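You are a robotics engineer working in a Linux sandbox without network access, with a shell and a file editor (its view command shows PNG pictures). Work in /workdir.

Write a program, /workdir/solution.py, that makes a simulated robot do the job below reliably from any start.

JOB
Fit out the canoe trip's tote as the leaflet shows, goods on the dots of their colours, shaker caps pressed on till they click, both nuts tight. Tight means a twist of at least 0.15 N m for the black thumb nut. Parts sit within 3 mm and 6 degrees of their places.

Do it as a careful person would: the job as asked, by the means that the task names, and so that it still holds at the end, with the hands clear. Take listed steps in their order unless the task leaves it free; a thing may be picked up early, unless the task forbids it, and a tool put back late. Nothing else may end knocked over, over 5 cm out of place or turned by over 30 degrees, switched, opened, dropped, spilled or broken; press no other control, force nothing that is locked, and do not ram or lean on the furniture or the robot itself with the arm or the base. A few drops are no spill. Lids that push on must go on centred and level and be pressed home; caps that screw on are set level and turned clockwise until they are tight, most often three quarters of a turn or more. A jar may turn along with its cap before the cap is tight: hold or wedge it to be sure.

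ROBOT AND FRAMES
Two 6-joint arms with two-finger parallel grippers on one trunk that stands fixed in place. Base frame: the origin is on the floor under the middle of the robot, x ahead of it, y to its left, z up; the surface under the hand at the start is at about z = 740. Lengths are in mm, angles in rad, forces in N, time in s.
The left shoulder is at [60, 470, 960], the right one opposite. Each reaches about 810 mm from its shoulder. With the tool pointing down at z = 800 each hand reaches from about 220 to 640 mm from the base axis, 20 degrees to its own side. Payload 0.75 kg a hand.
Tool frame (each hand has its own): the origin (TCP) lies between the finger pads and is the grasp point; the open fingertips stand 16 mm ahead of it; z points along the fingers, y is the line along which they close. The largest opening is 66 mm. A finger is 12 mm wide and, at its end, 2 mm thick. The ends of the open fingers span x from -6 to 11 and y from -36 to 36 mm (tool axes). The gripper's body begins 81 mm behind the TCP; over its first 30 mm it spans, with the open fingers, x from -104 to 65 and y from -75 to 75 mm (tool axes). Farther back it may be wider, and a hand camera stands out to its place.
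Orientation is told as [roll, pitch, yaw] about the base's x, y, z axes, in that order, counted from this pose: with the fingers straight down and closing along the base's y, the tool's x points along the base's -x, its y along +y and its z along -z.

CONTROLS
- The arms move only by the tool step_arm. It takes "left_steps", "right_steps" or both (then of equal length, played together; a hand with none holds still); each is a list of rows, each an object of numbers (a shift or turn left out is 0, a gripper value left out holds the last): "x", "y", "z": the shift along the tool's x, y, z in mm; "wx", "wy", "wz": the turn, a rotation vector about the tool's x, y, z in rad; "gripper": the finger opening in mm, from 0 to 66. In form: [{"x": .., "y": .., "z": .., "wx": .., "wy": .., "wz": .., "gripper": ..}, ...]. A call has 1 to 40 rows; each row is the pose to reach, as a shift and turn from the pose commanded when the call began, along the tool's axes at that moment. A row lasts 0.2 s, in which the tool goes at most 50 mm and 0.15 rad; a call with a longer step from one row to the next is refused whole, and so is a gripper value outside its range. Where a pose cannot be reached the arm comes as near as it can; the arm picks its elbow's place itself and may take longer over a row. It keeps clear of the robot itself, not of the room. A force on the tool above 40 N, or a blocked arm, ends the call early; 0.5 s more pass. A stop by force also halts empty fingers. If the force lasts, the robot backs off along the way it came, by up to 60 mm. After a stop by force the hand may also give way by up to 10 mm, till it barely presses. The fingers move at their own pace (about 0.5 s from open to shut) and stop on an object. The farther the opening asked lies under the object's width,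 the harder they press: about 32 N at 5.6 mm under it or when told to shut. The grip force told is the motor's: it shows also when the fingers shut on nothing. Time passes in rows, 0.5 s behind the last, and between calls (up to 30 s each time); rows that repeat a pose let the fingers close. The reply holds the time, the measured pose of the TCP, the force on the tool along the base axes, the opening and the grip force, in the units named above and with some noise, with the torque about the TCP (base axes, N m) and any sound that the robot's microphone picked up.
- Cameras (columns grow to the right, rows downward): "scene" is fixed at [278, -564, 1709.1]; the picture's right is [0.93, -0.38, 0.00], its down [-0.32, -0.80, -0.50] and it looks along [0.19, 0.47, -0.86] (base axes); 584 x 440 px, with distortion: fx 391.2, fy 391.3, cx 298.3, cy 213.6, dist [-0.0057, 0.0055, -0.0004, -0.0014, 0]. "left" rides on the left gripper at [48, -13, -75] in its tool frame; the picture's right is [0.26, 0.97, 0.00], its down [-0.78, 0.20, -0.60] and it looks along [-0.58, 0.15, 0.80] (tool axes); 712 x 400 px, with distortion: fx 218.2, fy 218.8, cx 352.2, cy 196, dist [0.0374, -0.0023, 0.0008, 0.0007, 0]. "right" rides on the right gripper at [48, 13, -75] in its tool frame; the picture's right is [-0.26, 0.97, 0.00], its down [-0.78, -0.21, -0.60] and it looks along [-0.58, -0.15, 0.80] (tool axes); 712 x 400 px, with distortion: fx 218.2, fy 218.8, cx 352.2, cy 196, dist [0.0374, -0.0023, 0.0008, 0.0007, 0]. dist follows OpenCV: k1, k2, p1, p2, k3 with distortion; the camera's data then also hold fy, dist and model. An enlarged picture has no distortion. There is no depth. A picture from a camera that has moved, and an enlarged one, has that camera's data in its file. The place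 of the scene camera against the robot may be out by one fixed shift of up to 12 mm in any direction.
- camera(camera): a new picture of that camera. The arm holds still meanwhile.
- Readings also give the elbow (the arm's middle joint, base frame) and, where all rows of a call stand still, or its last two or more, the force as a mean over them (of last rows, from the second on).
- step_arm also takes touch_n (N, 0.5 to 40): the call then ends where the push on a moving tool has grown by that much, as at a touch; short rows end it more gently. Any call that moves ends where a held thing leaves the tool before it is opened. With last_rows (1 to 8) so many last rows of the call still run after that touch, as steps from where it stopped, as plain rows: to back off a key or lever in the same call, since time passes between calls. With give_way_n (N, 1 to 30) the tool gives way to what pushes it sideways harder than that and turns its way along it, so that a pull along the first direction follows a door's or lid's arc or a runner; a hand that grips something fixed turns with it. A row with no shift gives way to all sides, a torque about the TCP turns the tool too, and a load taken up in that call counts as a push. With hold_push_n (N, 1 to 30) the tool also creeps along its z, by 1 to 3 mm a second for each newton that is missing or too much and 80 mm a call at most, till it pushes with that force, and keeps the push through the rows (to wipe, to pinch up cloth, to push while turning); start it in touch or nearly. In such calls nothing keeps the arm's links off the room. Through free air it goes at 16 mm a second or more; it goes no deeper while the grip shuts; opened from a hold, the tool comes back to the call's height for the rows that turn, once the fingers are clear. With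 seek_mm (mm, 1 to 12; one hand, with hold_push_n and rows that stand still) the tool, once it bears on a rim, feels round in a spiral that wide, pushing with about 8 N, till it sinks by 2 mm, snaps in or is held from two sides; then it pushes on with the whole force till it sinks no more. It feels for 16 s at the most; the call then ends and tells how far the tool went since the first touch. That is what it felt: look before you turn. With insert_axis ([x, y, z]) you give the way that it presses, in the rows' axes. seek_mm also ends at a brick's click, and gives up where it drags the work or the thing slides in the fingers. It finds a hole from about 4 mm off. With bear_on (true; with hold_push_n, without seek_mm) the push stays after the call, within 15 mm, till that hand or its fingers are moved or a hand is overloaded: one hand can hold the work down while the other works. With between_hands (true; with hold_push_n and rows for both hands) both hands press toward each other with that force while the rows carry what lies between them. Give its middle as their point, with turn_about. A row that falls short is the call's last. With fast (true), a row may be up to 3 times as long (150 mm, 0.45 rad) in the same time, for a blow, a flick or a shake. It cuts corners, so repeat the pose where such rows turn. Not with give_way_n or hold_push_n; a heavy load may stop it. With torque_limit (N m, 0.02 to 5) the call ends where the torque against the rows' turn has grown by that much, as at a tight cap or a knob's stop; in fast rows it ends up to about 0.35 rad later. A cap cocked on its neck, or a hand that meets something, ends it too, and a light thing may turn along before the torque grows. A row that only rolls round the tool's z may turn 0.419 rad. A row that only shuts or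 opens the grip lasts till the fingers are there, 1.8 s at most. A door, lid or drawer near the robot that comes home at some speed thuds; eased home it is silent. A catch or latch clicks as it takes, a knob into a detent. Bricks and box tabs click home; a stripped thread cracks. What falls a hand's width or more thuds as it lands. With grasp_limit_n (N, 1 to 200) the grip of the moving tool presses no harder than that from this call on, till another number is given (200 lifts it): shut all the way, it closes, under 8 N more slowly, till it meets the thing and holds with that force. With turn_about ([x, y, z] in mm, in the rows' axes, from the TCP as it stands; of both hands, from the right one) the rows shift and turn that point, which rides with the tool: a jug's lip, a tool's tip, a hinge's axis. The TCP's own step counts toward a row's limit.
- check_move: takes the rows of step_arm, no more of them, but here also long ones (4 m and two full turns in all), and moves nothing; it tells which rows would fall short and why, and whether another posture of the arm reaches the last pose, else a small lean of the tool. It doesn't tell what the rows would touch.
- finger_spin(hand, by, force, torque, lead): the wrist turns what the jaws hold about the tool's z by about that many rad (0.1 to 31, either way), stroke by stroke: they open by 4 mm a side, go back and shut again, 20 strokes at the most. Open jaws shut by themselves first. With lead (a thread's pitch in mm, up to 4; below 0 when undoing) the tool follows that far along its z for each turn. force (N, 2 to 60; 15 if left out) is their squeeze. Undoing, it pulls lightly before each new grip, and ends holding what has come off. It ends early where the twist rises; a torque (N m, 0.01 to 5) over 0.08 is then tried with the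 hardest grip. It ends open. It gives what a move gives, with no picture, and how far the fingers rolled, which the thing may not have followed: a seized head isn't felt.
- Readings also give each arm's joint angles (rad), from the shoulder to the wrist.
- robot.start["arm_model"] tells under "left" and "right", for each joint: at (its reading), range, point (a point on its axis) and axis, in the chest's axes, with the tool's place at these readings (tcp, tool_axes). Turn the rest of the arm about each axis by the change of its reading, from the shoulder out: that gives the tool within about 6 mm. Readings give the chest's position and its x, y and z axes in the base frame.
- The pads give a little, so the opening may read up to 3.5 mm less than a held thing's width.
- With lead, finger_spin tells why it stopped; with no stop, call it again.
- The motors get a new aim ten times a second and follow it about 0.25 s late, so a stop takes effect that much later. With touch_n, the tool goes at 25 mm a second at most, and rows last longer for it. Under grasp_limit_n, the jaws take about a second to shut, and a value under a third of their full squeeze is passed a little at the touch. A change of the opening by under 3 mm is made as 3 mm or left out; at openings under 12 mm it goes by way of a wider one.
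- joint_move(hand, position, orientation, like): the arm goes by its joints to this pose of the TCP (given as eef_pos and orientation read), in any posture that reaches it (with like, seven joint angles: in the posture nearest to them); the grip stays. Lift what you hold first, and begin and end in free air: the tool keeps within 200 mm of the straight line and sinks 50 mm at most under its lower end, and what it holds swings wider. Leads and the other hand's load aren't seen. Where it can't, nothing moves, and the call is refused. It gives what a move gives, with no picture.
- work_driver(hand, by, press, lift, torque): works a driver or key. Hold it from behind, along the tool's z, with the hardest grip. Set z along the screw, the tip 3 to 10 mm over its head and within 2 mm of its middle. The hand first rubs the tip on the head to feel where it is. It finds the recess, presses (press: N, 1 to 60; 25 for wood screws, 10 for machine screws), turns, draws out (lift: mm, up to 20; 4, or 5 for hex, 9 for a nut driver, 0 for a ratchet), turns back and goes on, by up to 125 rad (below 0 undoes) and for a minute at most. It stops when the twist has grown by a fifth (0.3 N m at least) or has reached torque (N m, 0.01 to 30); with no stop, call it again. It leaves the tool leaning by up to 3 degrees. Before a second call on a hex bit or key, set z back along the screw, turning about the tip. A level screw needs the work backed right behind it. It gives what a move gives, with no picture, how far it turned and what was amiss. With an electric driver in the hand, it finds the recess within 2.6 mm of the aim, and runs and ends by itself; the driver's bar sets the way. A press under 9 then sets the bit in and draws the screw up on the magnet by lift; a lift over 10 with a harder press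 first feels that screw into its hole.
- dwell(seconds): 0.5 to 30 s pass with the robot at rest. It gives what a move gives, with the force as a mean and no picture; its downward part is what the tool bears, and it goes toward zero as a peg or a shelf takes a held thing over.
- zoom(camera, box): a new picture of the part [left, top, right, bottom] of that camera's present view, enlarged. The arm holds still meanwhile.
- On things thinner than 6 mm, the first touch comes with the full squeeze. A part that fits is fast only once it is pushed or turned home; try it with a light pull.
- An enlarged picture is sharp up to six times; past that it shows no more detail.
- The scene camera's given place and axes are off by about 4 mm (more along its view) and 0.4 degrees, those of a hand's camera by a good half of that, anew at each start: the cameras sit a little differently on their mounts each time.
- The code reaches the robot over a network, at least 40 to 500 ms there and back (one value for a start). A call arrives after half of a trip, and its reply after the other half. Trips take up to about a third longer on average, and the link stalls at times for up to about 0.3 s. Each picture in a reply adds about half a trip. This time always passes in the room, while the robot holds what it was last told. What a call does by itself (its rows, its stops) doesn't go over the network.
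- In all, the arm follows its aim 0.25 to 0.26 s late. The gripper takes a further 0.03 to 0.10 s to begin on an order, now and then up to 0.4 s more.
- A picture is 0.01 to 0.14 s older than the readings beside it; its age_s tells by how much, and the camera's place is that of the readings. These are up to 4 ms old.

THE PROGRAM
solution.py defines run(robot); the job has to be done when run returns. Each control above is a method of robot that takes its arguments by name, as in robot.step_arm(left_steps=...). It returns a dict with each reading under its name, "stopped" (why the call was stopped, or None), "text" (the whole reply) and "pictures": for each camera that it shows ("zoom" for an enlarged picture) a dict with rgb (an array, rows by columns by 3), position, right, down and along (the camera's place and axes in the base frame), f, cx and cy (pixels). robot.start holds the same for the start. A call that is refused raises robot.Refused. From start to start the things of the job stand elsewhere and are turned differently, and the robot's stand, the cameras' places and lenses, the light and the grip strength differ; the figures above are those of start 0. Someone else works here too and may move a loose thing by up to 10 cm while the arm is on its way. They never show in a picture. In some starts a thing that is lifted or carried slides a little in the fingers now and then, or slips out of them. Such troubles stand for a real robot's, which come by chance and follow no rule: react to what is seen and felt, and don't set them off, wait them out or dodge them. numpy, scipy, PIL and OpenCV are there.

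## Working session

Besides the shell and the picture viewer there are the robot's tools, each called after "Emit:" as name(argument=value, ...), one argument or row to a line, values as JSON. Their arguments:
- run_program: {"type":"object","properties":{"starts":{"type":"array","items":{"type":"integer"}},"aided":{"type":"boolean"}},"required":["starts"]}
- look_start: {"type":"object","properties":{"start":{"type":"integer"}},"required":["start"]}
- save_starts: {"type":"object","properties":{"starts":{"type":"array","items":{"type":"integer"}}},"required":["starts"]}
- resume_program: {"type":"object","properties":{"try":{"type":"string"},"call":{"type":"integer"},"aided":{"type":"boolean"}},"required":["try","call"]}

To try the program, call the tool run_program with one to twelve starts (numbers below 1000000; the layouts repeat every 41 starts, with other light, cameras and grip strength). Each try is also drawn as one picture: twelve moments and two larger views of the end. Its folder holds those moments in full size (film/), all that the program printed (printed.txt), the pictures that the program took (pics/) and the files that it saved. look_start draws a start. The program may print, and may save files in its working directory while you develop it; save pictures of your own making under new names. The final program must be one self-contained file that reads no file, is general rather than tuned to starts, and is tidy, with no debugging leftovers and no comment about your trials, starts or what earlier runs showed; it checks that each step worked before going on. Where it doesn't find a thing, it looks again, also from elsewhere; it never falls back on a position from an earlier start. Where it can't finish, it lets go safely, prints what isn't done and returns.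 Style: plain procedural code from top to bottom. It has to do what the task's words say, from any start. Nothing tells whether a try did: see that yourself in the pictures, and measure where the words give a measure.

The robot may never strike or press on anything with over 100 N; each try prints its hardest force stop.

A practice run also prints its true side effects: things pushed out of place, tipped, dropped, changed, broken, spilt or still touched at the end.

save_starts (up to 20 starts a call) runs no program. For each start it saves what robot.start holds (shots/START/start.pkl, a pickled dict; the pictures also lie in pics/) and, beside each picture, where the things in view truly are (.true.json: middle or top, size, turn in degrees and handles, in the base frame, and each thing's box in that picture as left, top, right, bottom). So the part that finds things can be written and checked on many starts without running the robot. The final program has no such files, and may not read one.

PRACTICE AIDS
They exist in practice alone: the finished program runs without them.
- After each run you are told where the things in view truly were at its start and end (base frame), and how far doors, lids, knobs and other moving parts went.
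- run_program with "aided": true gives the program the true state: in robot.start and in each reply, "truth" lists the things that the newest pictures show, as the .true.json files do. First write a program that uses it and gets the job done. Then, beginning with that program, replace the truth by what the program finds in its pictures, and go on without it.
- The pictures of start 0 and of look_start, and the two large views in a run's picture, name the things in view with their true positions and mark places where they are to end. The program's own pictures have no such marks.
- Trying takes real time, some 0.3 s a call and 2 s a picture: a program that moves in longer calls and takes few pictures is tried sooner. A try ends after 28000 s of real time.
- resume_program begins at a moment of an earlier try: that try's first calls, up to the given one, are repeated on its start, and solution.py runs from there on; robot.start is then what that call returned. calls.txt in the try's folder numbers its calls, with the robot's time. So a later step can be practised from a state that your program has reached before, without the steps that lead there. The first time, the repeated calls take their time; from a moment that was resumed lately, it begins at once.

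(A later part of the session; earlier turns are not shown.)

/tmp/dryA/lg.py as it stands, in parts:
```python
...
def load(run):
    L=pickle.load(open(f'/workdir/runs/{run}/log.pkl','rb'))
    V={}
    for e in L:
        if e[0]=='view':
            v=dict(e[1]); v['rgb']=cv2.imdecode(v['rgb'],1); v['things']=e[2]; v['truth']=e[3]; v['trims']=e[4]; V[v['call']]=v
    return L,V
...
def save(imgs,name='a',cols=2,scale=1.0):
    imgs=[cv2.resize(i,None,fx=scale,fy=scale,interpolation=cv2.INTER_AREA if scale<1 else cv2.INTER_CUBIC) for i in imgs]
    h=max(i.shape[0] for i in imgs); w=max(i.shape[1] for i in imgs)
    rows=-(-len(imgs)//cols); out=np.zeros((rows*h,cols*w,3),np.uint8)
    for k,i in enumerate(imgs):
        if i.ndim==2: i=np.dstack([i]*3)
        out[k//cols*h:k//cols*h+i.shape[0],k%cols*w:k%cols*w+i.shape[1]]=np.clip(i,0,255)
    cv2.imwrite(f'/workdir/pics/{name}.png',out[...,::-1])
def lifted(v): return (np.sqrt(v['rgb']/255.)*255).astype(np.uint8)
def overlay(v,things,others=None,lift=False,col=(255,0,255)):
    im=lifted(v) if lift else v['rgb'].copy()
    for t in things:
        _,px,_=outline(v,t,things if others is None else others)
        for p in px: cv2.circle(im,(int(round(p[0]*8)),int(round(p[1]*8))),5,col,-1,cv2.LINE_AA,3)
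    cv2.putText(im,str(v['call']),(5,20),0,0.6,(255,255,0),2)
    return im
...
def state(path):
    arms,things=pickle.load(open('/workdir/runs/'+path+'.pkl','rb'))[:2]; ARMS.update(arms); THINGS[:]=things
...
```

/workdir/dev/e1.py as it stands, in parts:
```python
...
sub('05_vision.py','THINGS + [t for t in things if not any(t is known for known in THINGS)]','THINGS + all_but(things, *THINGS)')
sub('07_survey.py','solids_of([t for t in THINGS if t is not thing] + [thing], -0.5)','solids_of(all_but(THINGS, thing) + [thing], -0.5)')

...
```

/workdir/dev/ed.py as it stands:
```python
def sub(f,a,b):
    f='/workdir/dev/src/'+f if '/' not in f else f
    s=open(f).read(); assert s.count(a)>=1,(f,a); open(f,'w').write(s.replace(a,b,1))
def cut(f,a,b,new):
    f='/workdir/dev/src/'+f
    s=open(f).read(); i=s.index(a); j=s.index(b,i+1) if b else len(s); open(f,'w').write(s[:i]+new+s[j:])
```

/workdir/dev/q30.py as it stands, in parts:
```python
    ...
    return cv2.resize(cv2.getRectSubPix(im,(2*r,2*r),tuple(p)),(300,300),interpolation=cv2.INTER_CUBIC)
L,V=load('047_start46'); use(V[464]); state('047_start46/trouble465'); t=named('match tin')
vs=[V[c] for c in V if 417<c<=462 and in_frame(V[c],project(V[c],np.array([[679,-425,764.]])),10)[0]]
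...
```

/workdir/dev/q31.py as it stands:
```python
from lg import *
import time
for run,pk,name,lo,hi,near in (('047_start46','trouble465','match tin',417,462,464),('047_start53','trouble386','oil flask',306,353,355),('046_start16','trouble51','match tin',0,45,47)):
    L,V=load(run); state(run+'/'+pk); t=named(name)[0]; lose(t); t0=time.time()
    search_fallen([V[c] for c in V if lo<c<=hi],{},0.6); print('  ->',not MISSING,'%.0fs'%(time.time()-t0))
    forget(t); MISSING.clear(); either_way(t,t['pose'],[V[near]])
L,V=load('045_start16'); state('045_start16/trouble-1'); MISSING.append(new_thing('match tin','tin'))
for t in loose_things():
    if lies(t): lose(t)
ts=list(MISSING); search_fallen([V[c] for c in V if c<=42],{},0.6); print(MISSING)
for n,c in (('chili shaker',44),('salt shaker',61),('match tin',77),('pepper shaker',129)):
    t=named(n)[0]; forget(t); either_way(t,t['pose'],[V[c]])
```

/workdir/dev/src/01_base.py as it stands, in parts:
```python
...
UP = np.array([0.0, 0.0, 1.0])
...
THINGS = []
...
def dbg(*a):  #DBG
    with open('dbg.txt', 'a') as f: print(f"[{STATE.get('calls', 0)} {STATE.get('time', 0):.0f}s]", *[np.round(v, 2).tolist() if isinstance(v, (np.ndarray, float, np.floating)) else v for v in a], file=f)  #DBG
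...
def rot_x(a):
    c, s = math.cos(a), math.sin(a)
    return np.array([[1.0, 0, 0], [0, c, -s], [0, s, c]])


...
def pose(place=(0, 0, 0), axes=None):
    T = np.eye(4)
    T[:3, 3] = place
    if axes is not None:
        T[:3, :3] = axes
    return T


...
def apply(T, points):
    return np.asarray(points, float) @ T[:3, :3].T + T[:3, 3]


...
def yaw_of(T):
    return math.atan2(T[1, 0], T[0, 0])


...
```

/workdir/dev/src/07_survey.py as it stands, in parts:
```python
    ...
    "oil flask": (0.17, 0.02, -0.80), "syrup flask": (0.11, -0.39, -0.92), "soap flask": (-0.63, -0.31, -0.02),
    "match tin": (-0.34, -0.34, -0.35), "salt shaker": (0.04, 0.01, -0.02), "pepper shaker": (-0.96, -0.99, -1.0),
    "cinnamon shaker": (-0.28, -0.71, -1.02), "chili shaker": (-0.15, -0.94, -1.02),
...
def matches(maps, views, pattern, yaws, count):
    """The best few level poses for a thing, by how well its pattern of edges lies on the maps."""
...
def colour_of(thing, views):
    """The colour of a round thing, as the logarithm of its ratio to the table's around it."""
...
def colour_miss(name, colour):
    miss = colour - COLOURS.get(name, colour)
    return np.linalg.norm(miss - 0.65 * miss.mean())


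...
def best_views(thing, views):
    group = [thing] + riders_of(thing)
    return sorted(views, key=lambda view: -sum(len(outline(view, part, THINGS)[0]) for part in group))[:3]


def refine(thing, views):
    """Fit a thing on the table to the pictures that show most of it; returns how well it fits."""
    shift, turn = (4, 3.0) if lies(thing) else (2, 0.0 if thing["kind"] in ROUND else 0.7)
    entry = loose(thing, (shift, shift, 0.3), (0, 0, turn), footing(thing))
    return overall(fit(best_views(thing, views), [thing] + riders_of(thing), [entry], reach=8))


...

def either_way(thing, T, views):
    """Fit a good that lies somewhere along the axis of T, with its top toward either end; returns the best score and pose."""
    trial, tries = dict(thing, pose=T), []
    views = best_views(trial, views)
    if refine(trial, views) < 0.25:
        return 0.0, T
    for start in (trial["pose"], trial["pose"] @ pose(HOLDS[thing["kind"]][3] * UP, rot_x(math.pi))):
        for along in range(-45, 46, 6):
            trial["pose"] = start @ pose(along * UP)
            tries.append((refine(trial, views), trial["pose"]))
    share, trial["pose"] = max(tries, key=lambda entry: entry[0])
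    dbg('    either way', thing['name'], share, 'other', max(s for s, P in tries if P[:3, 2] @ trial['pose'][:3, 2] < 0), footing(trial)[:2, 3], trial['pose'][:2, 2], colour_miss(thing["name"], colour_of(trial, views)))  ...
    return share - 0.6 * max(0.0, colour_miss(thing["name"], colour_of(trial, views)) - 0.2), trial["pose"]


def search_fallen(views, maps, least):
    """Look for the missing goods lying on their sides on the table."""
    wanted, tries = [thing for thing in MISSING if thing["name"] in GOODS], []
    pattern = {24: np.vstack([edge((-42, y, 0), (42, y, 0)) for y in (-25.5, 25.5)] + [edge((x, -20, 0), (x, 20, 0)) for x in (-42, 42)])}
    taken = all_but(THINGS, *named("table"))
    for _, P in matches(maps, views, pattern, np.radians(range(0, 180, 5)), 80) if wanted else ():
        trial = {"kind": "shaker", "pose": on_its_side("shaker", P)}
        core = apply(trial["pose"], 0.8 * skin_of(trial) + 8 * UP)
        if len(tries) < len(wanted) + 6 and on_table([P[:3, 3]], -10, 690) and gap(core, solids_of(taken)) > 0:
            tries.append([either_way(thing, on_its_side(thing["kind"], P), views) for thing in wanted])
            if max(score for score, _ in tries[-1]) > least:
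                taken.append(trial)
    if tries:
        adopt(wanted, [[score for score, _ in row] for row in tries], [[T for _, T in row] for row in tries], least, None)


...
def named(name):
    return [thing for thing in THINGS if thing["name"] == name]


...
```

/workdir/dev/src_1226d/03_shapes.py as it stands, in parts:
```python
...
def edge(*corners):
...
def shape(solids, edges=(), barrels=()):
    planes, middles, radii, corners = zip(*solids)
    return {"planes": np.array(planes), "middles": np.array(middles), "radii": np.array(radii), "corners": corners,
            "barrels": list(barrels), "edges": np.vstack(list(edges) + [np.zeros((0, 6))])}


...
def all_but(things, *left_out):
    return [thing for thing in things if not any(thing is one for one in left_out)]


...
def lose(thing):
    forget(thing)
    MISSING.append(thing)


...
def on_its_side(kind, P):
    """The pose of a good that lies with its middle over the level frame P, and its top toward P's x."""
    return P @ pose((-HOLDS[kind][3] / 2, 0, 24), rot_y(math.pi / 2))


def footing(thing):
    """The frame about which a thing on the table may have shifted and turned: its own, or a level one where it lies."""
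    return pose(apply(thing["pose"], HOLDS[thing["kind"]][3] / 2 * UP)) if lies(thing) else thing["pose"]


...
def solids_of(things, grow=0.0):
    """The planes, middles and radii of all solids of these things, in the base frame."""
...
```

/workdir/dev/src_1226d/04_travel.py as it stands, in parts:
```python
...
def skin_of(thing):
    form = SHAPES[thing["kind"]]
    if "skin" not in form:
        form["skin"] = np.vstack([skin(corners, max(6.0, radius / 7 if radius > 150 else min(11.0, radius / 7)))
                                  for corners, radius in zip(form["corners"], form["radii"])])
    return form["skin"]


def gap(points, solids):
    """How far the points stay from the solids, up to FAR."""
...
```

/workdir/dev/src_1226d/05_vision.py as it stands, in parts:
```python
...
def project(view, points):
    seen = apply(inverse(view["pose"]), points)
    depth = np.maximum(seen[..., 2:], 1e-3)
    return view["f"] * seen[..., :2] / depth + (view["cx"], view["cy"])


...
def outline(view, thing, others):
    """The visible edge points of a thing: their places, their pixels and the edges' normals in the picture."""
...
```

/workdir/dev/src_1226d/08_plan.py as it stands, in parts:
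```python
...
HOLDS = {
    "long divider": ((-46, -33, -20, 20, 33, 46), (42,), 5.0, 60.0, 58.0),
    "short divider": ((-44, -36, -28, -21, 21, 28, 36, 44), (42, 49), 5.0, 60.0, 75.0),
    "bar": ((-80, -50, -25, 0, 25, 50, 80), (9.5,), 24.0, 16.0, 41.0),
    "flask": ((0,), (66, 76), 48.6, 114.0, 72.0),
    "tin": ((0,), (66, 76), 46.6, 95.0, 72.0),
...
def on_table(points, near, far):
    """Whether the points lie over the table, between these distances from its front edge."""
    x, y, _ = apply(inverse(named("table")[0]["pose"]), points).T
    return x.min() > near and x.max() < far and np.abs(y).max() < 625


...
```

```bash
cd /workdir/dev; ./build.sh ulib.py; cat > q32.py <<'E'
from lg import *
import time
L,V=load('047_start46'); state('047_start46/trouble465'); t=named('match tin')[0]; lose(t)
views=[V[c] for c in V if 417<c<=462]
print(len(views))
pattern = {24: np.vstack([edge((-42, y, 0), (42, y, 0)) for y in (-25.5, 25.5)] + [edge((x, -20, 0), (x, 20, 0)) for x in (-42, 42)])}
taken = all_but(THINGS, *named("table"))
n=0
for s,P in matches({}, views, pattern, np.radians(range(0, 180, 5)), 80):
    trial = {"kind": "shaker", "pose": on_its_side("shaker", P)}
    core = apply(trial["pose"], 0.8 * skin_of(trial) + 8 * UP)
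    ok=on_table([P[:3, 3]], -10, 690) and gap(core, solids_of(taken)) > 0
    if ok:
        n+=1
        tr=dict(t,pose=on_its_side('tin',P)); vs=best_views(tr,views); r=refine(tr,vs)
        print(n,round(s,2),P[:2,3],round(np.degrees(yaw_of(P))),round(r,2),footing(tr)[:2,3].round())
    if n>14: break
E
python3 q32.py; cat src/05_vision.py
```

```text
2478 ../solution.py
20
1 0.38 [240. 108.] 90 0.12 [239. 109.]
2 0.36 [ 664. -444.] 10 0.17 [ 661. -448.]
3 0.32 [ 240. -164.] 90 0.1 [ 237. -166.]
4 0.31 [256. 652.] 0 0.2 [261. 653.]
5 0.31 [286. -88.] 105 0.08 [291. -83.]
6 0.31 [240. 636.] 90 0.3 [236. 631.]
7 0.3 [280. -56.] 100 0.13 [284. -52.]
8 0.29 [242.  34.] 90 0.08 [240.  33.]
9 0.28 [ 236. -544.] 90 0.15 [ 230. -546.]
10 0.28 [ 252. -560.] 0 0.22 [ 256. -564.]
11 0.27 [ 240. -120.] 90 0.09 [ 237. -125.]
12 0.27 [244.   4.] 90 0.07 [240.   2.]
13 0.27 [242. -60.] 90 0.06 [242. -57.]
# ---------------------------------------------------------------- pictures and edge fits

WIDE = {"f": 218.2, "cx": 352.2, "cy": 196.0, "size": (712, 400)}


def project(view, points):
    seen = apply(inverse(view["pose"]), points)
    depth = np.maximum(seen[..., 2:], 1e-3)
    return view["f"] * seen[..., :2] / depth + (view["cx"], view["cy"])


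def in_frame(view, pixels, margin=3):
    return ((pixels >= margin) & (pixels <= np.array(view["size"]) - 1 - margin)).all(-1)


def wide_view(hand, T):
    return dict(WIDE, pose=T @ true_mount(hand))


def snap(hand, points=None, margin=8):
    """An enlarged picture from a hand's camera, of its whole view or of the part that holds the points."""
    arm = ARMS[hand]
    box = np.array([0, 0, *WIDE["size"]], float)
    if points is not None:
        view = wide_view(hand, tool(hand))
        pixels = np.clip(project(view, points), 0, WIDE["size"])
        middle, half = (pixels.max(0) + pixels.min(0)) / 2, (pixels.max(0) - pixels.min(0)) / 2 + margin
        half = min(356.0, max(half[0], half[1] * 1.78, 60.0)) * np.array([1, 1 / 1.78])
        middle = np.clip(middle, half, WIDE["size"] - half)
        box = np.concatenate([middle - half, middle + half])
    picture = note(STATE["robot"].zoom(camera=hand, box=[round(v) for v in box]))["pictures"]["zoom"]
    axes = Rotation.from_matrix(np.array([picture["right"], picture["down"], picture["along"]]).T).as_matrix()
    read = pose(picture["position"], axes) @ inverse(MOUNT[hand])
    arm["looks"] += 1
    bias = np.concatenate([read[:3, 3] - arm["read"][:3, 3], turn_of(read @ inverse(arm["read"]))])
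    arm["bias"] += (bias - arm["bias"]) / min(arm["looks"], 8)
    q = arm["q"] = backward(hand, read)
    carry_along(hand)
    rgb = np.asarray(picture["rgb"], np.uint8)
    view = {"hand": hand, "q": q, "tool": true_tool(hand, q), "width": arm["width"], "rgb": rgb, "size": rgb.shape[1::-1],
            "f": picture["f"], "cx": picture["cx"], "cy": picture["cy"]}
    view["pose"] = view["tool"] @ true_mount(hand)
    view["hands"] = fingers(view["tool"], arm["width"]) + other_arm(hand)
    view['call'] = STATE['calls']; LOG.append(('view', {k: (cv2.imencode('.jpg', v, [1, 97])[1] if k == 'rgb' else v) for k, v in view.items()}, [dict(t) for t in THINGS], STATE.get('truth'), {h: ARMS[h]['trim'].copy() for h in HANDS}))  #DBG
    return view


def toned(view, coarse=1):
    """The picture with its dark parts lifted and its grain smoothed."""
    if ("toned", coarse) not in view:
        view["toned", coarse] = cv2.GaussianBlur(np.sqrt(view["rgb"].astype(np.float32) * 255), (0, 0), 0.4 + 0.4 * coarse)
    return view["toned", coarse]


def sampled(image, pixels, outside=None):
    border = {"borderMode": cv2.BORDER_REPLICATE} if outside is None else {"borderValue": (outside,) * 3}
    return cv2.remap(image, pixels.astype(np.float32), None, cv2.INTER_LINEAR, **border)


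def covered(view, points):
    """Which of the points lie behind the robot's fingers or its other arm."""
    return hidden(points, view["pose"][:3, 3], solids_of(view["hands"], 0.8))


def outline(view, thing, others):
    """The visible edge points of a thing: their places, their pixels and the edges' normals in the picture."""
    form, eye = SHAPES[thing["kind"]], view["pose"][:3, 3]
    rows = [form["edges"]]
    near = apply(inverse(thing["pose"]), eye)
    for a, ra, b, rb in form["barrels"]:
        axis = np.subtract(b, a)
        share = (near - a) @ axis / (axis @ axis)
        aside = near - a - share * axis
        reach, radius = np.linalg.norm(aside), ra + (rb - ra) * share
        if abs(radius) < reach:
            for s in (-1, 1):
                out = rot_about(axis / np.linalg.norm(axis) * s * math.acos(radius / reach)) @ aside / reach
                rows.append(edge(a + ra * out, b + rb * out))
    rows = np.vstack(rows)
    points = apply(thing["pose"], rows[:, :3])
    pixels = project(view, points)
    along = project(view, points + rows[:, 3:] @ thing["pose"][:3, :3].T) - pixels
    length = np.linalg.norm(along, axis=1)
    keep = np.flatnonzero(in_frame(view, pixels) & (length > 4 * SPREAD[:len(rows)]))
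    keep = keep[~hidden(points[keep], eye, solids_of([thing], -0.4))]
    keep = keep[~hidden(points[keep], eye, solids_of(all_but(others, thing), -0.3))]
    keep = keep[~covered(view, points[keep])]
    along = along[keep] / length[keep, None]
    return points[keep], pixels[keep], np.column_stack([along[:, 1], -along[:, 0]])


def edge_profiles(view, pixels, normals, reach, coarse):
    """The colour contrast across each edge point, in half steps from -reach to reach; a step is coarse pixels."""
    steps = np.arange(-2 * reach - 2, 2 * reach + 3) / 2 * coarse
    across = pixels[:, None] + steps[:, None] * normals[:, None]
    along = np.column_stack([-normals[:, 1], normals[:, 0]])[:, None]
    colours = sum(sampled(toned(view, coarse), across + k * coarse * along) for k in (-1.5, 0.0, 1.5)) / 3
    contrast = np.linalg.norm(colours[:, 4:] - colours[:, :-4], axis=2)
    return np.where(in_frame(view, across[:, 2:-2], 1), contrast, 0)


def edge_rates(view, points, normals):
    """How far each edge moves across itself in the picture for a shift of its point, in pixels per mm."""
    seen = apply(inverse(view["pose"]), points)
    rates = np.column_stack([normals, -(normals * seen[:, :2]).sum(1) / seen[:, 2]]) * view["f"] / seen[:, 2:]
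    return rates @ view["pose"][:3, :3].T


def loose(item, shift, turn=0.0, about=None):
    """A thing or view whose pose a fit may change, by about that many mm and degrees along the axes of about."""
    sigma = np.concatenate([np.broadcast_to(shift, 3), np.radians(np.broadcast_to(turn, 3))])
    return {"item": item, "first": item["pose"], "about": twisted(twist_of(item["pose"] if about is None else about)),
            "sigma": np.maximum(sigma, (1e-3, 1e-3, 1e-3, 1e-6, 1e-6, 1e-6))}


def gather(views, things, free, reach, doubt):
    """Edge profiles of the things in the views, with how each answers to the free poses (in sigmas).

    The profiles are made coarse enough for doubt sigmas to move an edge by no more than a few steps.
    """
    profiles, slopes, owners = [], [], []
    others = THINGS + all_but(things, *THINGS)
    for view in views:
        for index, thing in enumerate(things):
            points, pixels, normals = outline(view, thing, others)
            if not len(points):
                continue
            rates = edge_rates(view, points, normals)
            slope = np.zeros((len(points), 6 * len(free)))
            for k, entry in enumerate(free):
                way = 1 if entry["item"] is thing or entry["item"] is thing.get("on") else -1 if entry["item"] is view else 0
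                if way:
                    local = rates @ entry["about"][:3, :3]
                    arms = apply(inverse(entry["about"]), points)
                    slope[:, 6 * k:6 * k + 6] = way * np.hstack([local, np.cross(arms, local)]) * entry["sigma"]
            coarse = int(np.clip(round(doubt * np.median(np.linalg.norm(slope, axis=1)) / 5), 1, 5))
            profiles.append(edge_profiles(view, pixels, normals, reach, coarse))
            slopes.append(slope / coarse)
            owners.append(np.full(len(points), index))
    if not profiles:
        return np.zeros((0, 4 * reach + 1)), np.zeros((0, 6 * len(free))), np.zeros(0, int)
    return np.vstack(profiles), np.vstack(slopes), np.concatenate(owners)


def edge_peaks(profiles):
    """Where each profile has its peaks, as a strength from 0 to 1, and the peaks' places to a part of a step."""
    left, middle, right = profiles[:, :-2], profiles[:, 1:-1], profiles[:, 2:]
    peak = (middle > left) & (middle >= right) & (middle > 3.0)
    fine = np.where(peak, 0.5 * (left - right) / np.minimum(left - 2 * middle + right, -1e-6), 0)
    places = (np.arange(middle.shape[1]) - middle.shape[1] // 2 + fine) / 2
    return np.where(peak, middle ** 2 / (middle ** 2 + 10.0 ** 2), 0), places


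def best_guess(strength, slopes, state, rng):
    """Search all free poses at once for the shift that puts most edges on peaks."""
    pick = rng.permutation(len(slopes))[:500]
    strength, slopes = strength[pick].astype(np.float32), slopes[pick]
    worth = max(10.0, len(pick) / 6)
    rows, middle = np.arange(len(pick)), strength.shape[1] // 2
    guesses, spread = np.zeros((1, len(state))), 1.0
    for blur, count, keep in ((6.0, 3000, 30), (4.0, 1500, 15), (2.5, 900, 6), (2.0, 500, 1)):
        table = cv2.sepFilter2D(strength, -1, np.exp(-0.5 * (np.arange(-18, 19) / blur) ** 2), np.ones(1), borderType=cv2.BORDER_CONSTANT)
        table = np.minimum(table, 1.0)
        table[:, [0, -1]] = table.mean()
        scale = np.minimum(spread, blur / (1e-6 + np.sqrt((slopes ** 2).mean(0)))) if spread < 1 else 1.0
        trials = np.vstack([guesses, guesses[rng.integers(len(guesses), size=count)] + scale * rng.normal(size=(count, len(state)))])
        places = np.clip(np.rint(2 * trials @ slopes.T).astype(int) + middle, 0, 2 * middle)
        score = table[rows, places].mean(1) * worth - 0.5 * ((trials + state) ** 2).sum(1) / 2
        guesses, spread = trials[np.argsort(-score)[:keep]], spread * 0.4
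    return guesses[0]


def fit(views, things, free, reach=12):
    """Change the free poses so that the things' edges lie on those in the pictures.

    Returns for each thing the share of its visible edge points that found an edge and their number, and leaves
    in each free entry how sure its pose now is (spread, in mm and rad) and what the pictures told of it (weight).
    """
    rng = np.random.default_rng(1)
    state = np.zeros(6 * len(free))
    for width, doubt in ((reach, 1.0), (4, 0.5), (2, 0.2), (1, 0.0)):
        first = doubt == 1.0
        profiles, slopes, owners = gather(views, things, free, reach if first else 2 * width + 1, doubt)
        if len(profiles) < 6:
            for entry in free:
                entry.update(spread=entry["sigma"], weight=np.zeros((6, 6)))
            return [(0.0, 0)] * len(things)
        strength, places = edge_peaks(profiles)
        change = best_guess(strength, slopes, state, rng) if first else np.zeros(len(state))
        for _ in range(4):
            off = places - (slopes @ change)[:, None]
            merit = strength / (1 + (off / (2.0 if first else max(0.7, 0.6 * width))) ** 2) ** 2
            best = np.arange(len(merit)), merit.argmax(1)
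            weights = merit[best]
            told = slopes.T @ (slopes * weights[:, None])
            change = np.linalg.solve(told + np.eye(len(state)), slopes.T @ (weights * places[best]) - state)
        state += change
        for k, entry in enumerate(free):
            move = entry["about"] @ twisted(state[6 * k:6 * k + 6] * entry["sigma"]) @ inverse(entry["about"])
            put(entry["item"], move @ entry["first"])
    spread = np.sqrt(np.diag(np.linalg.inv(told + np.eye(len(state)))))
    for k, entry in enumerate(free):
        part = slice(6 * k, 6 * k + 6)
        entry.update(spread=spread[part] * entry["sigma"], weight=told[part, part] / np.outer(entry["sigma"], entry["sigma"]))
    found = np.where(np.abs(off[best]) < 1.3, strength[best], 0)
    return [(found[owners == i].mean() if (owners == i).any() else 0.0, int((owners == i).sum())) for i in range(len(things))]


def overall(shares):
    """The share of all the edge points of several things that found an edge."""
    shares = np.reshape(shares, (-1, 2))
    return shares[:, 0] @ shares[:, 1] / (shares[:, 1].sum() + 5)


def plan_view(view, z, corner, size, cell):
    """The picture laid onto the level plane at height z, and where in it that plane is in sight of the camera."""
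    x, y = np.meshgrid(corner[0] + cell * np.arange(size[0]), corner[1] + cell * np.arange(size[1]))
    pixels = project(view, np.dstack([x, y, 0 * x + z]))
    if "clear" not in view:
        u, v = np.meshgrid(np.arange(0, view["size"][0] + 4, 4.0), np.arange(0, view["size"][1] + 4, 4.0))
        rays = np.column_stack([(u.ravel() - view["cx"]) / view["f"], (v.ravel() - view["cy"]) / view["f"], np.ones(u.size)])
        view["clear"] = (~covered(view, apply(view["pose"], 130 * rays))).reshape(u.shape).astype(np.float32)
    seen = (sampled(view["clear"], pixels / 4, 0) > 0.99) & in_frame(view, pixels, 1)
    return sampled(toned(view), pixels), seen
```

```bash
cd /workdir/dev; cat > q33.py <<'E'
from lg import *
L,V=load('047_start46'); state('047_start46/trouble465'); t=named('match tin')[0]; lose(t)
views=[V[c] for c in V if 417<c<=462]
r=either_way(t,t['pose'],[V[464]]); t['pose']=r[1]; print(r)
ims=[]
vs=sorted(views,key=lambda v:-len(outline(v,t,THINGS)[0]))[:6]
for v in vs:
    px=project(v,footing(t)[:3,3]+24*UP); x,y=px.astype(int); im=overlay(v,[t],THINGS,lift=True)
    im0=lifted(v)
    for i in (im0,im):
        c=np.zeros((160,200,3),np.uint8); sub=i[max(0,y-80):y+80,max(0,x-100):x+100]; c[:sub.shape[0],:sub.shape[1]]=sub; ims.append(c)
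    print(v['call'],len(outline(v,t,THINGS)[0]))
save(ims,'a',4,1.6)
E
python3 q33.py; grep -n "def on_its_side" -A12 src/*.py; grep -n "def footing" -A12 src/*.py; grep -n "def lose" -A14 src/*.py
```

```text
    either way match tin 0.68 other 0.53 [672.18, -427.92] [0.94, 0.34] 0.11
(np.float64(0.6814762283773983), array([[ 4.48014549e-10, -3.37718146e-01,  9.41247286e-01,
         6.27470129e+02],
       [ 1.52842631e-10,  9.41247286e-01,  3.37718146e-01,
        -4.43965201e+02],
       [-1.00000000e+00, -7.43993150e-12,  4.73310208e-10,
         7.64171891e+02],
       [ 0.00000000e+00,  0.00000000e+00,  0.00000000e+00,
         1.00000000e+00]]))
445 100
451 90
449 81
453 81
447 55
459 48
src/03_shapes.py:196:def on_its_side(kind, P):
src/03_shapes.py-197-    """The pose of a good that lies with its middle over the level frame P, and its top toward P's x."""
src/03_shapes.py-198-    return P @ pose((-HOLDS[kind][3] / 2, 0, 24), rot_y(math.pi / 2))
src/03_shapes.py-199-
src/03_shapes.py-200-
src/03_shapes.py-201-def footing(thing):
src/03_shapes.py-202-    """The frame about which a thing on the table may have shifted and turned: its own, or a level one where it lies."""
src/03_shapes.py-203-    return pose(apply(thing["pose"], HOLDS[thing["kind"]][3] / 2 * UP)) if lies(thing) else thing["pose"]
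src/03_shapes.py-204-
src/03_shapes.py-205-
src/03_shapes.py-206-def riders_of(thing):
src/03_shapes.py-207-    return [rider for rider in THINGS if rider.get("on") is thing]
src/03_shapes.py-208-
src/03_shapes.py:201:def footing(thing):
src/03_shapes.py-202-    """The frame about which a thing on the table may have shifted and turned: its own, or a level one where it lies."""
src/03_shapes.py-203-    return pose(apply(thing["pose"], HOLDS[thing["kind"]][3] / 2 * UP)) if lies(thing) else thing["pose"]
src/03_shapes.py-204-
src/03_shapes.py-205-
src/03_shapes.py-206-def riders_of(thing):
src/03_shapes.py-207-    return [rider for rider in THINGS if rider.get("on") is thing]
src/03_shapes.py-208-
src/03_shapes.py-209-
src/03_shapes.py-210-def put(thing, T):
src/03_shapes.py-211-    """Give a thing a new pose; what stands on it goes along."""
src/03_shapes.py-212-    for rider in riders_of(thing):
src/03_shapes.py-213-        rider["pose"] = T @ inverse(thing["pose"]) @ rider["pose"]
src/03_shapes.py:187:def lose(thing):
src/03_shapes.py-188-    forget(thing)
src/03_shapes.py-189-    MISSING.append(thing)
src/03_shapes.py-190-
src/03_shapes.py-191-
src/03_shapes.py-192-def lies(thing):
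src/03_shapes.py-193-    return thing["pose"][2, 2] < 0.5
src/03_shapes.py-194-
src/03_shapes.py-195-
src/03_shapes.py-196-def on_its_side(kind, P):
src/03_shapes.py-197-    """The pose of a good that lies with its middle over the level frame P, and its top toward P's x."""
src/03_shapes.py-198-    return P @ pose((-HOLDS[kind][3] / 2, 0, 24), rot_y(math.pi / 2))
src/03_shapes.py-199-
src/03_shapes.py-200-
src/03_shapes.py-201-def footing(thing):
```

View /workdir/pics/a.png

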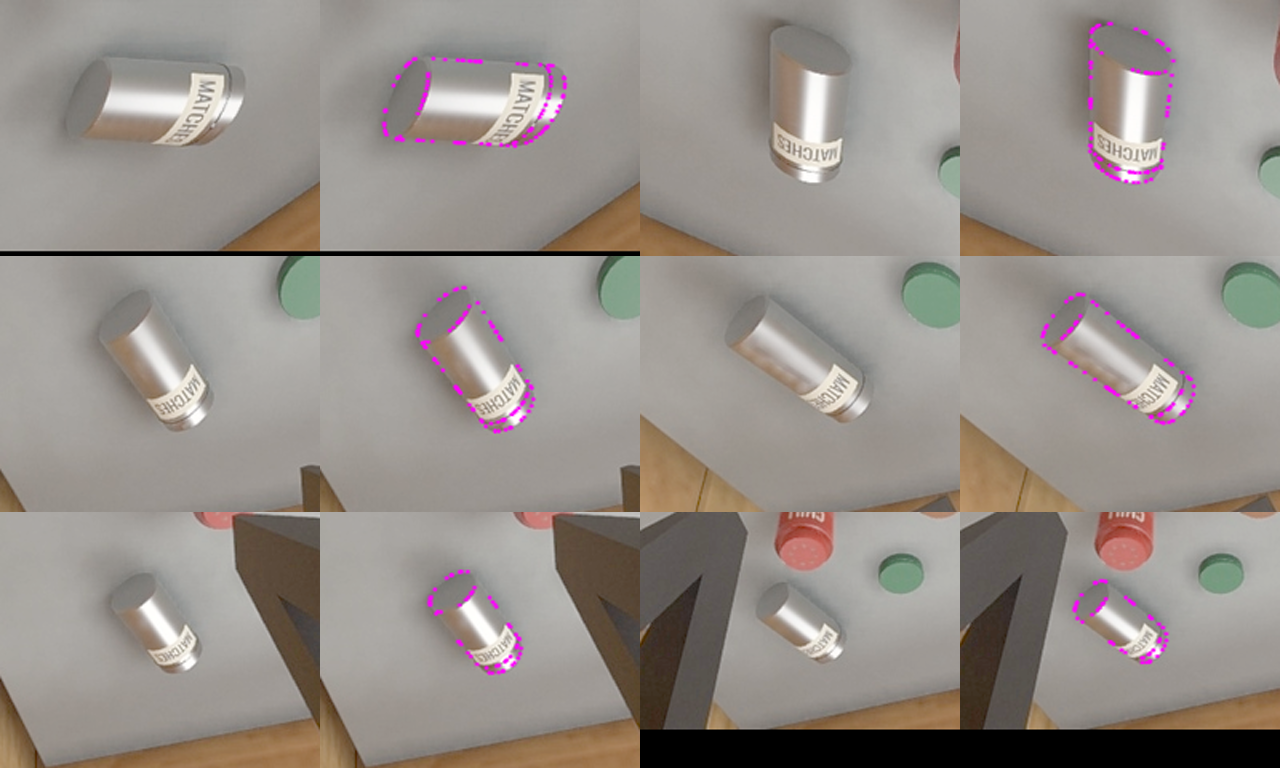

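```bash
cd /workdir/dev; cat > /tmp/e.py <<'E'
from ed import *
cut('07_survey.py','def either_way(','def search_fallen(','''def either_way(thing, T, views, asides=(0,)):
    """Fit a good that lies near T, with its top toward either end; returns the best score and pose.

    It is looked for all along its axis, and at these distances beside that.
    """
    trial = dict(thing, pose=T)
    views = best_views(trial, views)
    for step, sides in ((11, asides), (6, (0,))):
        tries, middle = [], trial["pose"]
        for start in (middle, middle @ pose(HOLDS[thing["kind"]][3] * UP, rot_x(math.pi))):
            for along, aside in itertools.product(range(-45, 46, step), sides):
                trial["pose"] = start @ pose((0, aside, along))
                tries.append((refine(trial, views), trial["pose"]))
        share, trial["pose"] = max(tries, key=lambda entry: entry[0])
    dbg('    either way', thing['name'], share, 'other', max(s for s, P in tries if P[:3, 2] @ trial['pose'][:3, 2] < 0), footing(trial)[:2, 3], trial['pose'][:2, 2], colour_miss(thing["name"], colour_of(trial, views)))  #DBG
    return share - 0.6 * max(0.0, colour_miss(thing["name"], colour_of(trial, views)) - 0.2), trial["pose"]


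''')
sub('07_survey.py','either_way(thing, on_its_side(thing["kind"], P), views) for','either_way(thing, on_its_side(thing["kind"], P), views, (-20, -10, 0, 10, 20)) for')
E
cp /tmp/e.py e8.py; python3 e8.py; head -20 src/01_base.py; grep -n "either_way" src/*.py; ./build.sh ulib.py; time python3 q31.py
```

```text
"""Fit out the canoe trip's tote: dividers, goods, shaker caps, carrying bar and thumb nuts.

Poses are 4 x 4 matrices in the base frame, lengths are in mm and angles in rad. A thing is a dict with
its kind, its name and its pose; its frame lies at the middle of its foot, with z up.
"""
import math
import pickle, time, traceback  #DBG

import cv2
import numpy as np
from scipy.optimize import least_squares, linear_sum_assignment
from scipy.spatial import ConvexHull
from scipy.spatial.transform import Rotation

TABLE = 740.0
HANDS = ("left", "right")
SIDE = {"left": 1.0, "right": -1.0}
OTHER = {"left": "right", "right": "left"}
UP = np.array([0.0, 0.0, 1.0])

src/07_survey.py:176:def either_way(thing, T, views, asides=(0,)):
src/07_survey.py:203:            tries.append([either_way(thing, on_its_side(thing["kind"], P), views, (-20, -10, 0, 10, 20)) for thing in wanted])
src/10_arrange.py:228:    thing["pose"] = either_way(thing, thing["pose"], [snap(hand, around(pose(place - 24 * UP), 75, 48))])[1]
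2481 ../solution.pyTraceback (most recent call last):
  File "/workdir/dev/q31.py", line 5, in <module>
    search_fallen([V[c] for c in V if lo<c<=hi],{},0.6); print('  ->',not MISSING,'%.0fs'%(time.time()-t0))
    ~~~~~~~~~~~~~^^^^^^^^^^^^^^^^^^^^^^^^^^^^^^^^^^^^^^
  File "/workdir/solution.py", line 1391, in search_fallen
    tries.append([either_way(thing, on_its_side(thing["kind"], P), views, (-20, -10, 0, 10, 20)) for thing in wanted])
                  ~~~~~~~~~~^^^^^^^^^^^^^^^^^^^^^^^^^^^^^^^^^^^^^^^^^^^^^^^^^^^^^^^^^^^^^^^^^^^^
  File "/workdir/solution.py", line 1374, in either_way
    for along, aside in itertools.product(range(-45, 46, step), sides):
                        ^^^^^^^^^
NameError: name 'itertools' is not defined. Did you forget to import 'itertools'?

real	0m2.253s
user	0m3.104s
sys	0m0.156s
```

```bash
cd /workdir/dev; python3 - <<'E'
from ed import *
sub('01_base.py','import math\n','import itertools\nimport math\n')
E
./build.sh ulib.py; time python3 q31.py; sed -n 165,269p src/10_arrange.py
```

```text
2482 ../solution.py
    either way match tin 0.2 other 0.19 [234.34, 158.83] [0.01, 1.0] 0.22
    either way match tin 0.73 other 0.54 [673.28, -427.39] [0.95, 0.32] 0.09
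    either way match tin 0.22 other 0.16 [232.84, -172.52] [-0.0, -1.0] 0.26
    either way match tin 0.26 other 0.23 [250.96, 644.11] [-1.0, 0.01] 0.22
    either way match tin 0.17 other 0.14 [305.49, -80.71] [-0.22, 0.98] 0.16
    either way match tin 0.3 other 0.22 [235.49, 630.89] [0.01, 1.0] 0.24
    either way match tin 0.14 other 0.14 [287.71, -74.98] [0.25, -0.97] 0.14
  -> True 36s
    either way match tin 0.68 other 0.52 [672.09, -427.94] [0.94, 0.34] 0.11
    either way oil flask 0.71 other 0.5 [595.26, -24.22] [0.96, -0.28] 0.3
    either way oil flask 0.33 other 0.2 [541.47, 481.54] [-1.0, 0.01] 0.76
    either way oil flask 0.29 other 0.21 [286.73, 434.03] [-0.0, -1.0] 0.78
    either way oil flask 0.29 other 0.16 [283.87, -550.78] [0.0, -1.0] 0.76
    either way oil flask 0.17 other 0.13 [376.94, 306.88] [0.03, 1.0] 0.75
  -> True 28s
    either way oil flask 0.72 other 0.43 [594.16, -23.14] [0.96, -0.27] 0.38
    either way match tin 0.64 other 0.52 [226.12, 3.22] [-0.54, -0.84] 0.17
    either way match tin 0.22 other 0.18 [244.66, 629.61] [0.0, 1.0] 0.25
    either way match tin 0.28 other 0.23 [324.58, 654.76] [-1.0, -0.0] 0.21
    either way match tin 0.23 other 0.18 [244.04, 75.04] [-0.0, -1.0] 0.32
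    either way match tin 0.22 other 0.16 [241.68, -534.93] [-0.0, -1.0] 0.22
    either way match tin 0.22 other 0.2 [232.89, -567.21] [-1.0, -0.06] 0.87
    either way match tin 0.21 other 0.17 [327.51, -43.44] [-0.21, 0.98] 0.16
  -> True 32s
    either way match tin 0.7 other 0.56 [226.54, 4.46] [-0.54, -0.84] 0.13
    either way match tin 0.6 other 0.54 [465.77, -285.28] [-0.89, -0.46] 0.54
    either way salt shaker 0.78 other 0.59 [461.61, -287.71] [0.89, 0.46] 0.94
    either way pepper shaker 0.78 other 0.59 [461.61, -287.71] [0.89, 0.46] 0.89
    either way chili shaker 0.78 other 0.59 [461.61, -287.71] [0.89, 0.46] 0.22
    either way match tin 0.55 other 0.5 [414.0, -226.93] [0.4, -0.92] 0.41
    either way salt shaker 0.77 other 0.7 [412.47, -221.69] [-0.41, 0.91] 0.19
    either way pepper shaker 0.77 other 0.7 [412.47, -221.69] [-0.41, 0.91] 0.79
    either way chili shaker 0.77 other 0.7 [412.47, -221.69] [-0.41, 0.91] 0.91
    either way match tin 0.64 other 0.55 [225.83, 2.91] [-0.54, -0.84] 0.16
    either way salt shaker 0.57 other 0.55 [227.92, 8.18] [-0.55, -0.83] 0.05
    either way pepper shaker 0.57 other 0.55 [227.92, 8.18] [-0.55, -0.83] 0.57
    either way chili shaker 0.57 other 0.55 [227.92, 8.18] [-0.55, -0.83] 0.72
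    either way match tin 0.6 other 0.56 [595.6, -504.22] [-0.94, -0.34] 0.13
    either way salt shaker 0.77 other 0.76 [582.69, -509.56] [-0.94, -0.34] 0.48
    either way pepper shaker 0.77 other 0.76 [582.69, -509.56] [-0.94, -0.34] 0.12
    either way chili shaker 0.77 other 0.76 [582.69, -509.56] [-0.94, -0.34] 0.65
    either way match tin 0.21 other 0.18 [244.75, 629.74] [0.01, 1.0] 0.25
    either way salt shaker 0.2 other 0.19 [245.26, 634.14] [-0.0, 1.0] 0.06
    either way pepper shaker 0.2 other 0.19 [245.26, 634.14] [-0.0, 1.0] 0.64
    either way chili shaker 0.2 other 0.19 [245.26, 634.14] [-0.0, 1.0] 0.82
    either way match tin 0.24 other 0.18 [244.55, 84.25] [-0.0, -1.0] 0.31
    either way salt shaker 0.24 other 0.21 [244.93, 56.67] [-0.01, -1.0] 0.06
    either way pepper shaker 0.24 other 0.21 [244.93, 56.67] [-0.01, -1.0] 0.62
    either way chili shaker 0.24 other 0.21 [244.93, 56.67] [-0.01, -1.0] 0.83
    either way match tin 0.27 other 0.22 [342.17, 655.06] [-1.0, -0.0] 0.21
    either way salt shaker 0.29 other 0.26 [208.39, 658.36] [1.0, 0.0] 0.06
    either way pepper shaker 0.29 other 0.26 [208.39, 658.36] [1.0, 0.0] 0.55
    either way chili shaker 0.29 other 0.26 [208.39, 658.36] [1.0, 0.0] 0.75
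    either way match tin 0.21 other 0.17 [249.92, 78.43] [-0.01, -1.0] 0.34
    either way salt shaker 0.24 other 0.21 [244.93, 56.35] [-0.01, -1.0] 0.07
    either way pepper shaker 0.24 other 0.21 [244.93, 56.35] [-0.01, -1.0] 0.61
    either way chili shaker 0.24 other 0.21 [244.93, 56.35] [-0.01, -1.0] 0.83
    either way match tin 0.21 other 0.15 [241.9, -534.68] [-0.0, -1.0] 0.21
    either way salt shaker 0.22 other 0.11 [242.46, -549.81] [-0.0, -1.0] 0.2
    either way pepper shaker 0.22 other 0.11 [242.46, -549.81] [-0.0, -1.0] 0.7
    either way chili shaker 0.22 other 0.11 [242.46, -549.81] [-0.0, -1.0] 0.97
    either way match tin 0.23 other 0.15 [472.64, -245.43] [0.26, -0.97] 0.2
    either way salt shaker 0.26 other 0.23 [487.26, -299.33] [-0.29, 0.96] 0.11
    either way pepper shaker 0.26 other 0.23 [487.26, -299.33] [-0.29, 0.96] 0.5
    either way chili shaker 0.26 other 0.23 [487.26, -299.33] [-0.29, 0.96] 0.69
[]
    either way chili shaker 0.76 other 0.52 [461.13, -288.21] [0.88, 0.47] 0.22
    either way salt shaker 0.64 other 0.54 [412.44, -221.87] [-0.41, 0.91] 0.21
    either way match tin 0.59 other 0.54 [226.45, 4.41] [-0.54, -0.84] 0.1
    either way pepper shaker 0.66 other 0.61 [583.17, -509.1] [-0.94, -0.34] 0.18
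    place = source_of(thing)
    for short in range(10):
        for lean in np.radians(range(50, 70)):
            grip = pose((-short, 0, HOLDS[thing["kind"]][1][-1]), pointing_down(0.0, lean)) @ pose((-3, 0, -16))
            q = joints_for(hand, thing["pose"] @ grip)
            if q is not None and room_at(place, hand, q) > 4.5:
                return grip, short
    raise Trouble(f"no hand can reach the {thing['name']}")


def draw_nearer(thing):
    """Pinch a thing at the end of the arm's reach, and draw it in just over the table."""
    hand, place = nearest_hand(thing["pose"]), source_of(thing)
    out = outward(hand, thing["pose"])
    thing["pose"] = flat(*thing["pose"][:2, 3], out)
    stands = [joints_for(hand, thing["pose"] @ grip_at(-back, HOLDS[thing["kind"]][3] + 25, 1.05)) for back in range(0, 60, 5)]
    if all(q is None for q in stands):
        raise Trouble(f"no hand can reach the {thing['name']}")
    travel(hand, next(q for q in stands if q is not None))
    fit_standing([snap(hand, corners_of(thing), 15)], thing, 4.0)
    grip, short = tip_grip(thing, hand)
    dbg('tip grip', short, six(grip), thing['pose'][:3, 3])  #DBG
    grasp(thing, hand, grip, OPEN, place["rise"], math.sqrt(HOLDS[thing["kind"]][2] ** 2 - 4 * short ** 2))
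    P = thing["pose"]
    thing["home"] = (P, None)
    for _ in range(9):
        nearer = shifted(P, -5 * heading(out))
        if (gap(apply(nearer, skin_of(thing)), place["finger solids"]) > 6
                and all(joints_for(hand, over(hand, nearer, height), -0.06) is not None for height in (-2, 6))):
            P = nearer
    lift(hand, 6)
    sweep(hand, [posture(hand, over(hand, P, 6))], 5.0)
    lower(hand, P, -2, 3.0)
    leave(hand, P, None)


def righting_plan(thing):
    """A carry that stands a fallen good on a free spot, or else lays it on one from which that can be done."""
    source = source_of(thing)
    spots = sorted((P for P in free_spots(thing) if abs(P[1, 3]) < 500 and on_table([P[:3, 3]], 80, 430)),
                   key=lambda P: np.linalg.norm(P[:3, 3] - thing["pose"][:3, 3]))[::2]
    for P in spots:
        plan = best_carry(source, site(thing, P, None), 4.5)
        if plan:
            return plan
    for P in spots:
        hand = nearest_hand(P)
        for turn in (-2.0, 2.0, -1.4, 1.4):
            bed = site(thing, on_its_side(thing["kind"], flat(*P[:2, 3], outward(hand, P) + turn)), None)
            if (gap(apply(bed["pose"], skin_of(thing)), source["finger solids"]) > 25
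                    and any(stances(bed, hand, grip_at(0, 66, lean)) for lean in (-0.8, 0.8))):
                plan = best_carry(source, bed)
                if plan:
                    return plan
    raise Trouble(f"no hand can stand the {thing['name']} up")


def stand_up(thing):
    """Look closely at a good that has fallen over, to tell its top from its foot, and stand it up."""
    hand, place = nearest_hand(thing["pose"]), footing(thing)[:3, 3]
    park(OTHER[hand])
    watch(hand, around(pose(place + 26 * UP), 45, 0), UP, 200.0)
    forget(thing)
    thing["pose"] = either_way(thing, thing["pose"], [snap(hand, around(pose(place - 24 * UP), 75, 48))])[1]
    THINGS.append(thing)
    for _ in range(3):
        if lies(thing):
            plan = righting_plan(thing)
            dbg('stand up', thing['name'], plan['hand'], plan['cost'], 180 - math.degrees(tilt_of(plan['grip'])), plan['to']['pose'][:3, 3])  #DBG
            take(thing, plan)
            set_down(plan["hand"], plan["to"]["pose"], None)


def make_way(thing):
    """Where no hand can carry a thing: lay the bar elsewhere, move a neighbour aside, or draw the thing nearer."""
    stops = stops_to(named("tote")[0]["pose"])
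    if can_take(thing):
        if thing["kind"] != "bar":
            raise Trouble(f"no hand can bring the {thing['name']} to its place")
        return move_aside(thing, stops)
    for other in all_but(loose_things(), thing):
        if np.linalg.norm(other["pose"][:3, 3] - thing["pose"][:3, 3]) < 250 and can_take(thing, other) and can_take(other):
            return move_aside(other, stops, thing)
    if thing["kind"] not in ROUND or thing.get("on"):
        raise Trouble(f"no hand can reach the {thing['name']}")
    draw_nearer(thing)


def fetch(thing, base, seat):
    """Bring the thing into the hand that can take it to its seat on the base; returns that hand and the seat as turned for it."""
    for _ in range(7):
        target = seat_site(thing, base, seat)
        plan = next_carry(thing, target)
        if plan is None:
            make_way(thing)
            continue
        dbg('plan', thing['name'], plan['hand'], plan['cost'], 180 - math.degrees(tilt_of(plan['grip'])), plan['onto'] is not target, plan['to']['pose'][:3, 3])  #DBG
        turned = inverse(base["pose"]) @ plan["to"]["pose"]
        take(thing, plan)
        if plan["onto"] is target:
            return plan["hand"], turned
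        set_down(plan["hand"], plan["to"]["pose"], plan["onto"]["base"])
    raise Trouble(f"the {thing['name']} doesn't get to its place")


real	4m32.138s
user	8m57.213s
sys	0m0.347s
```

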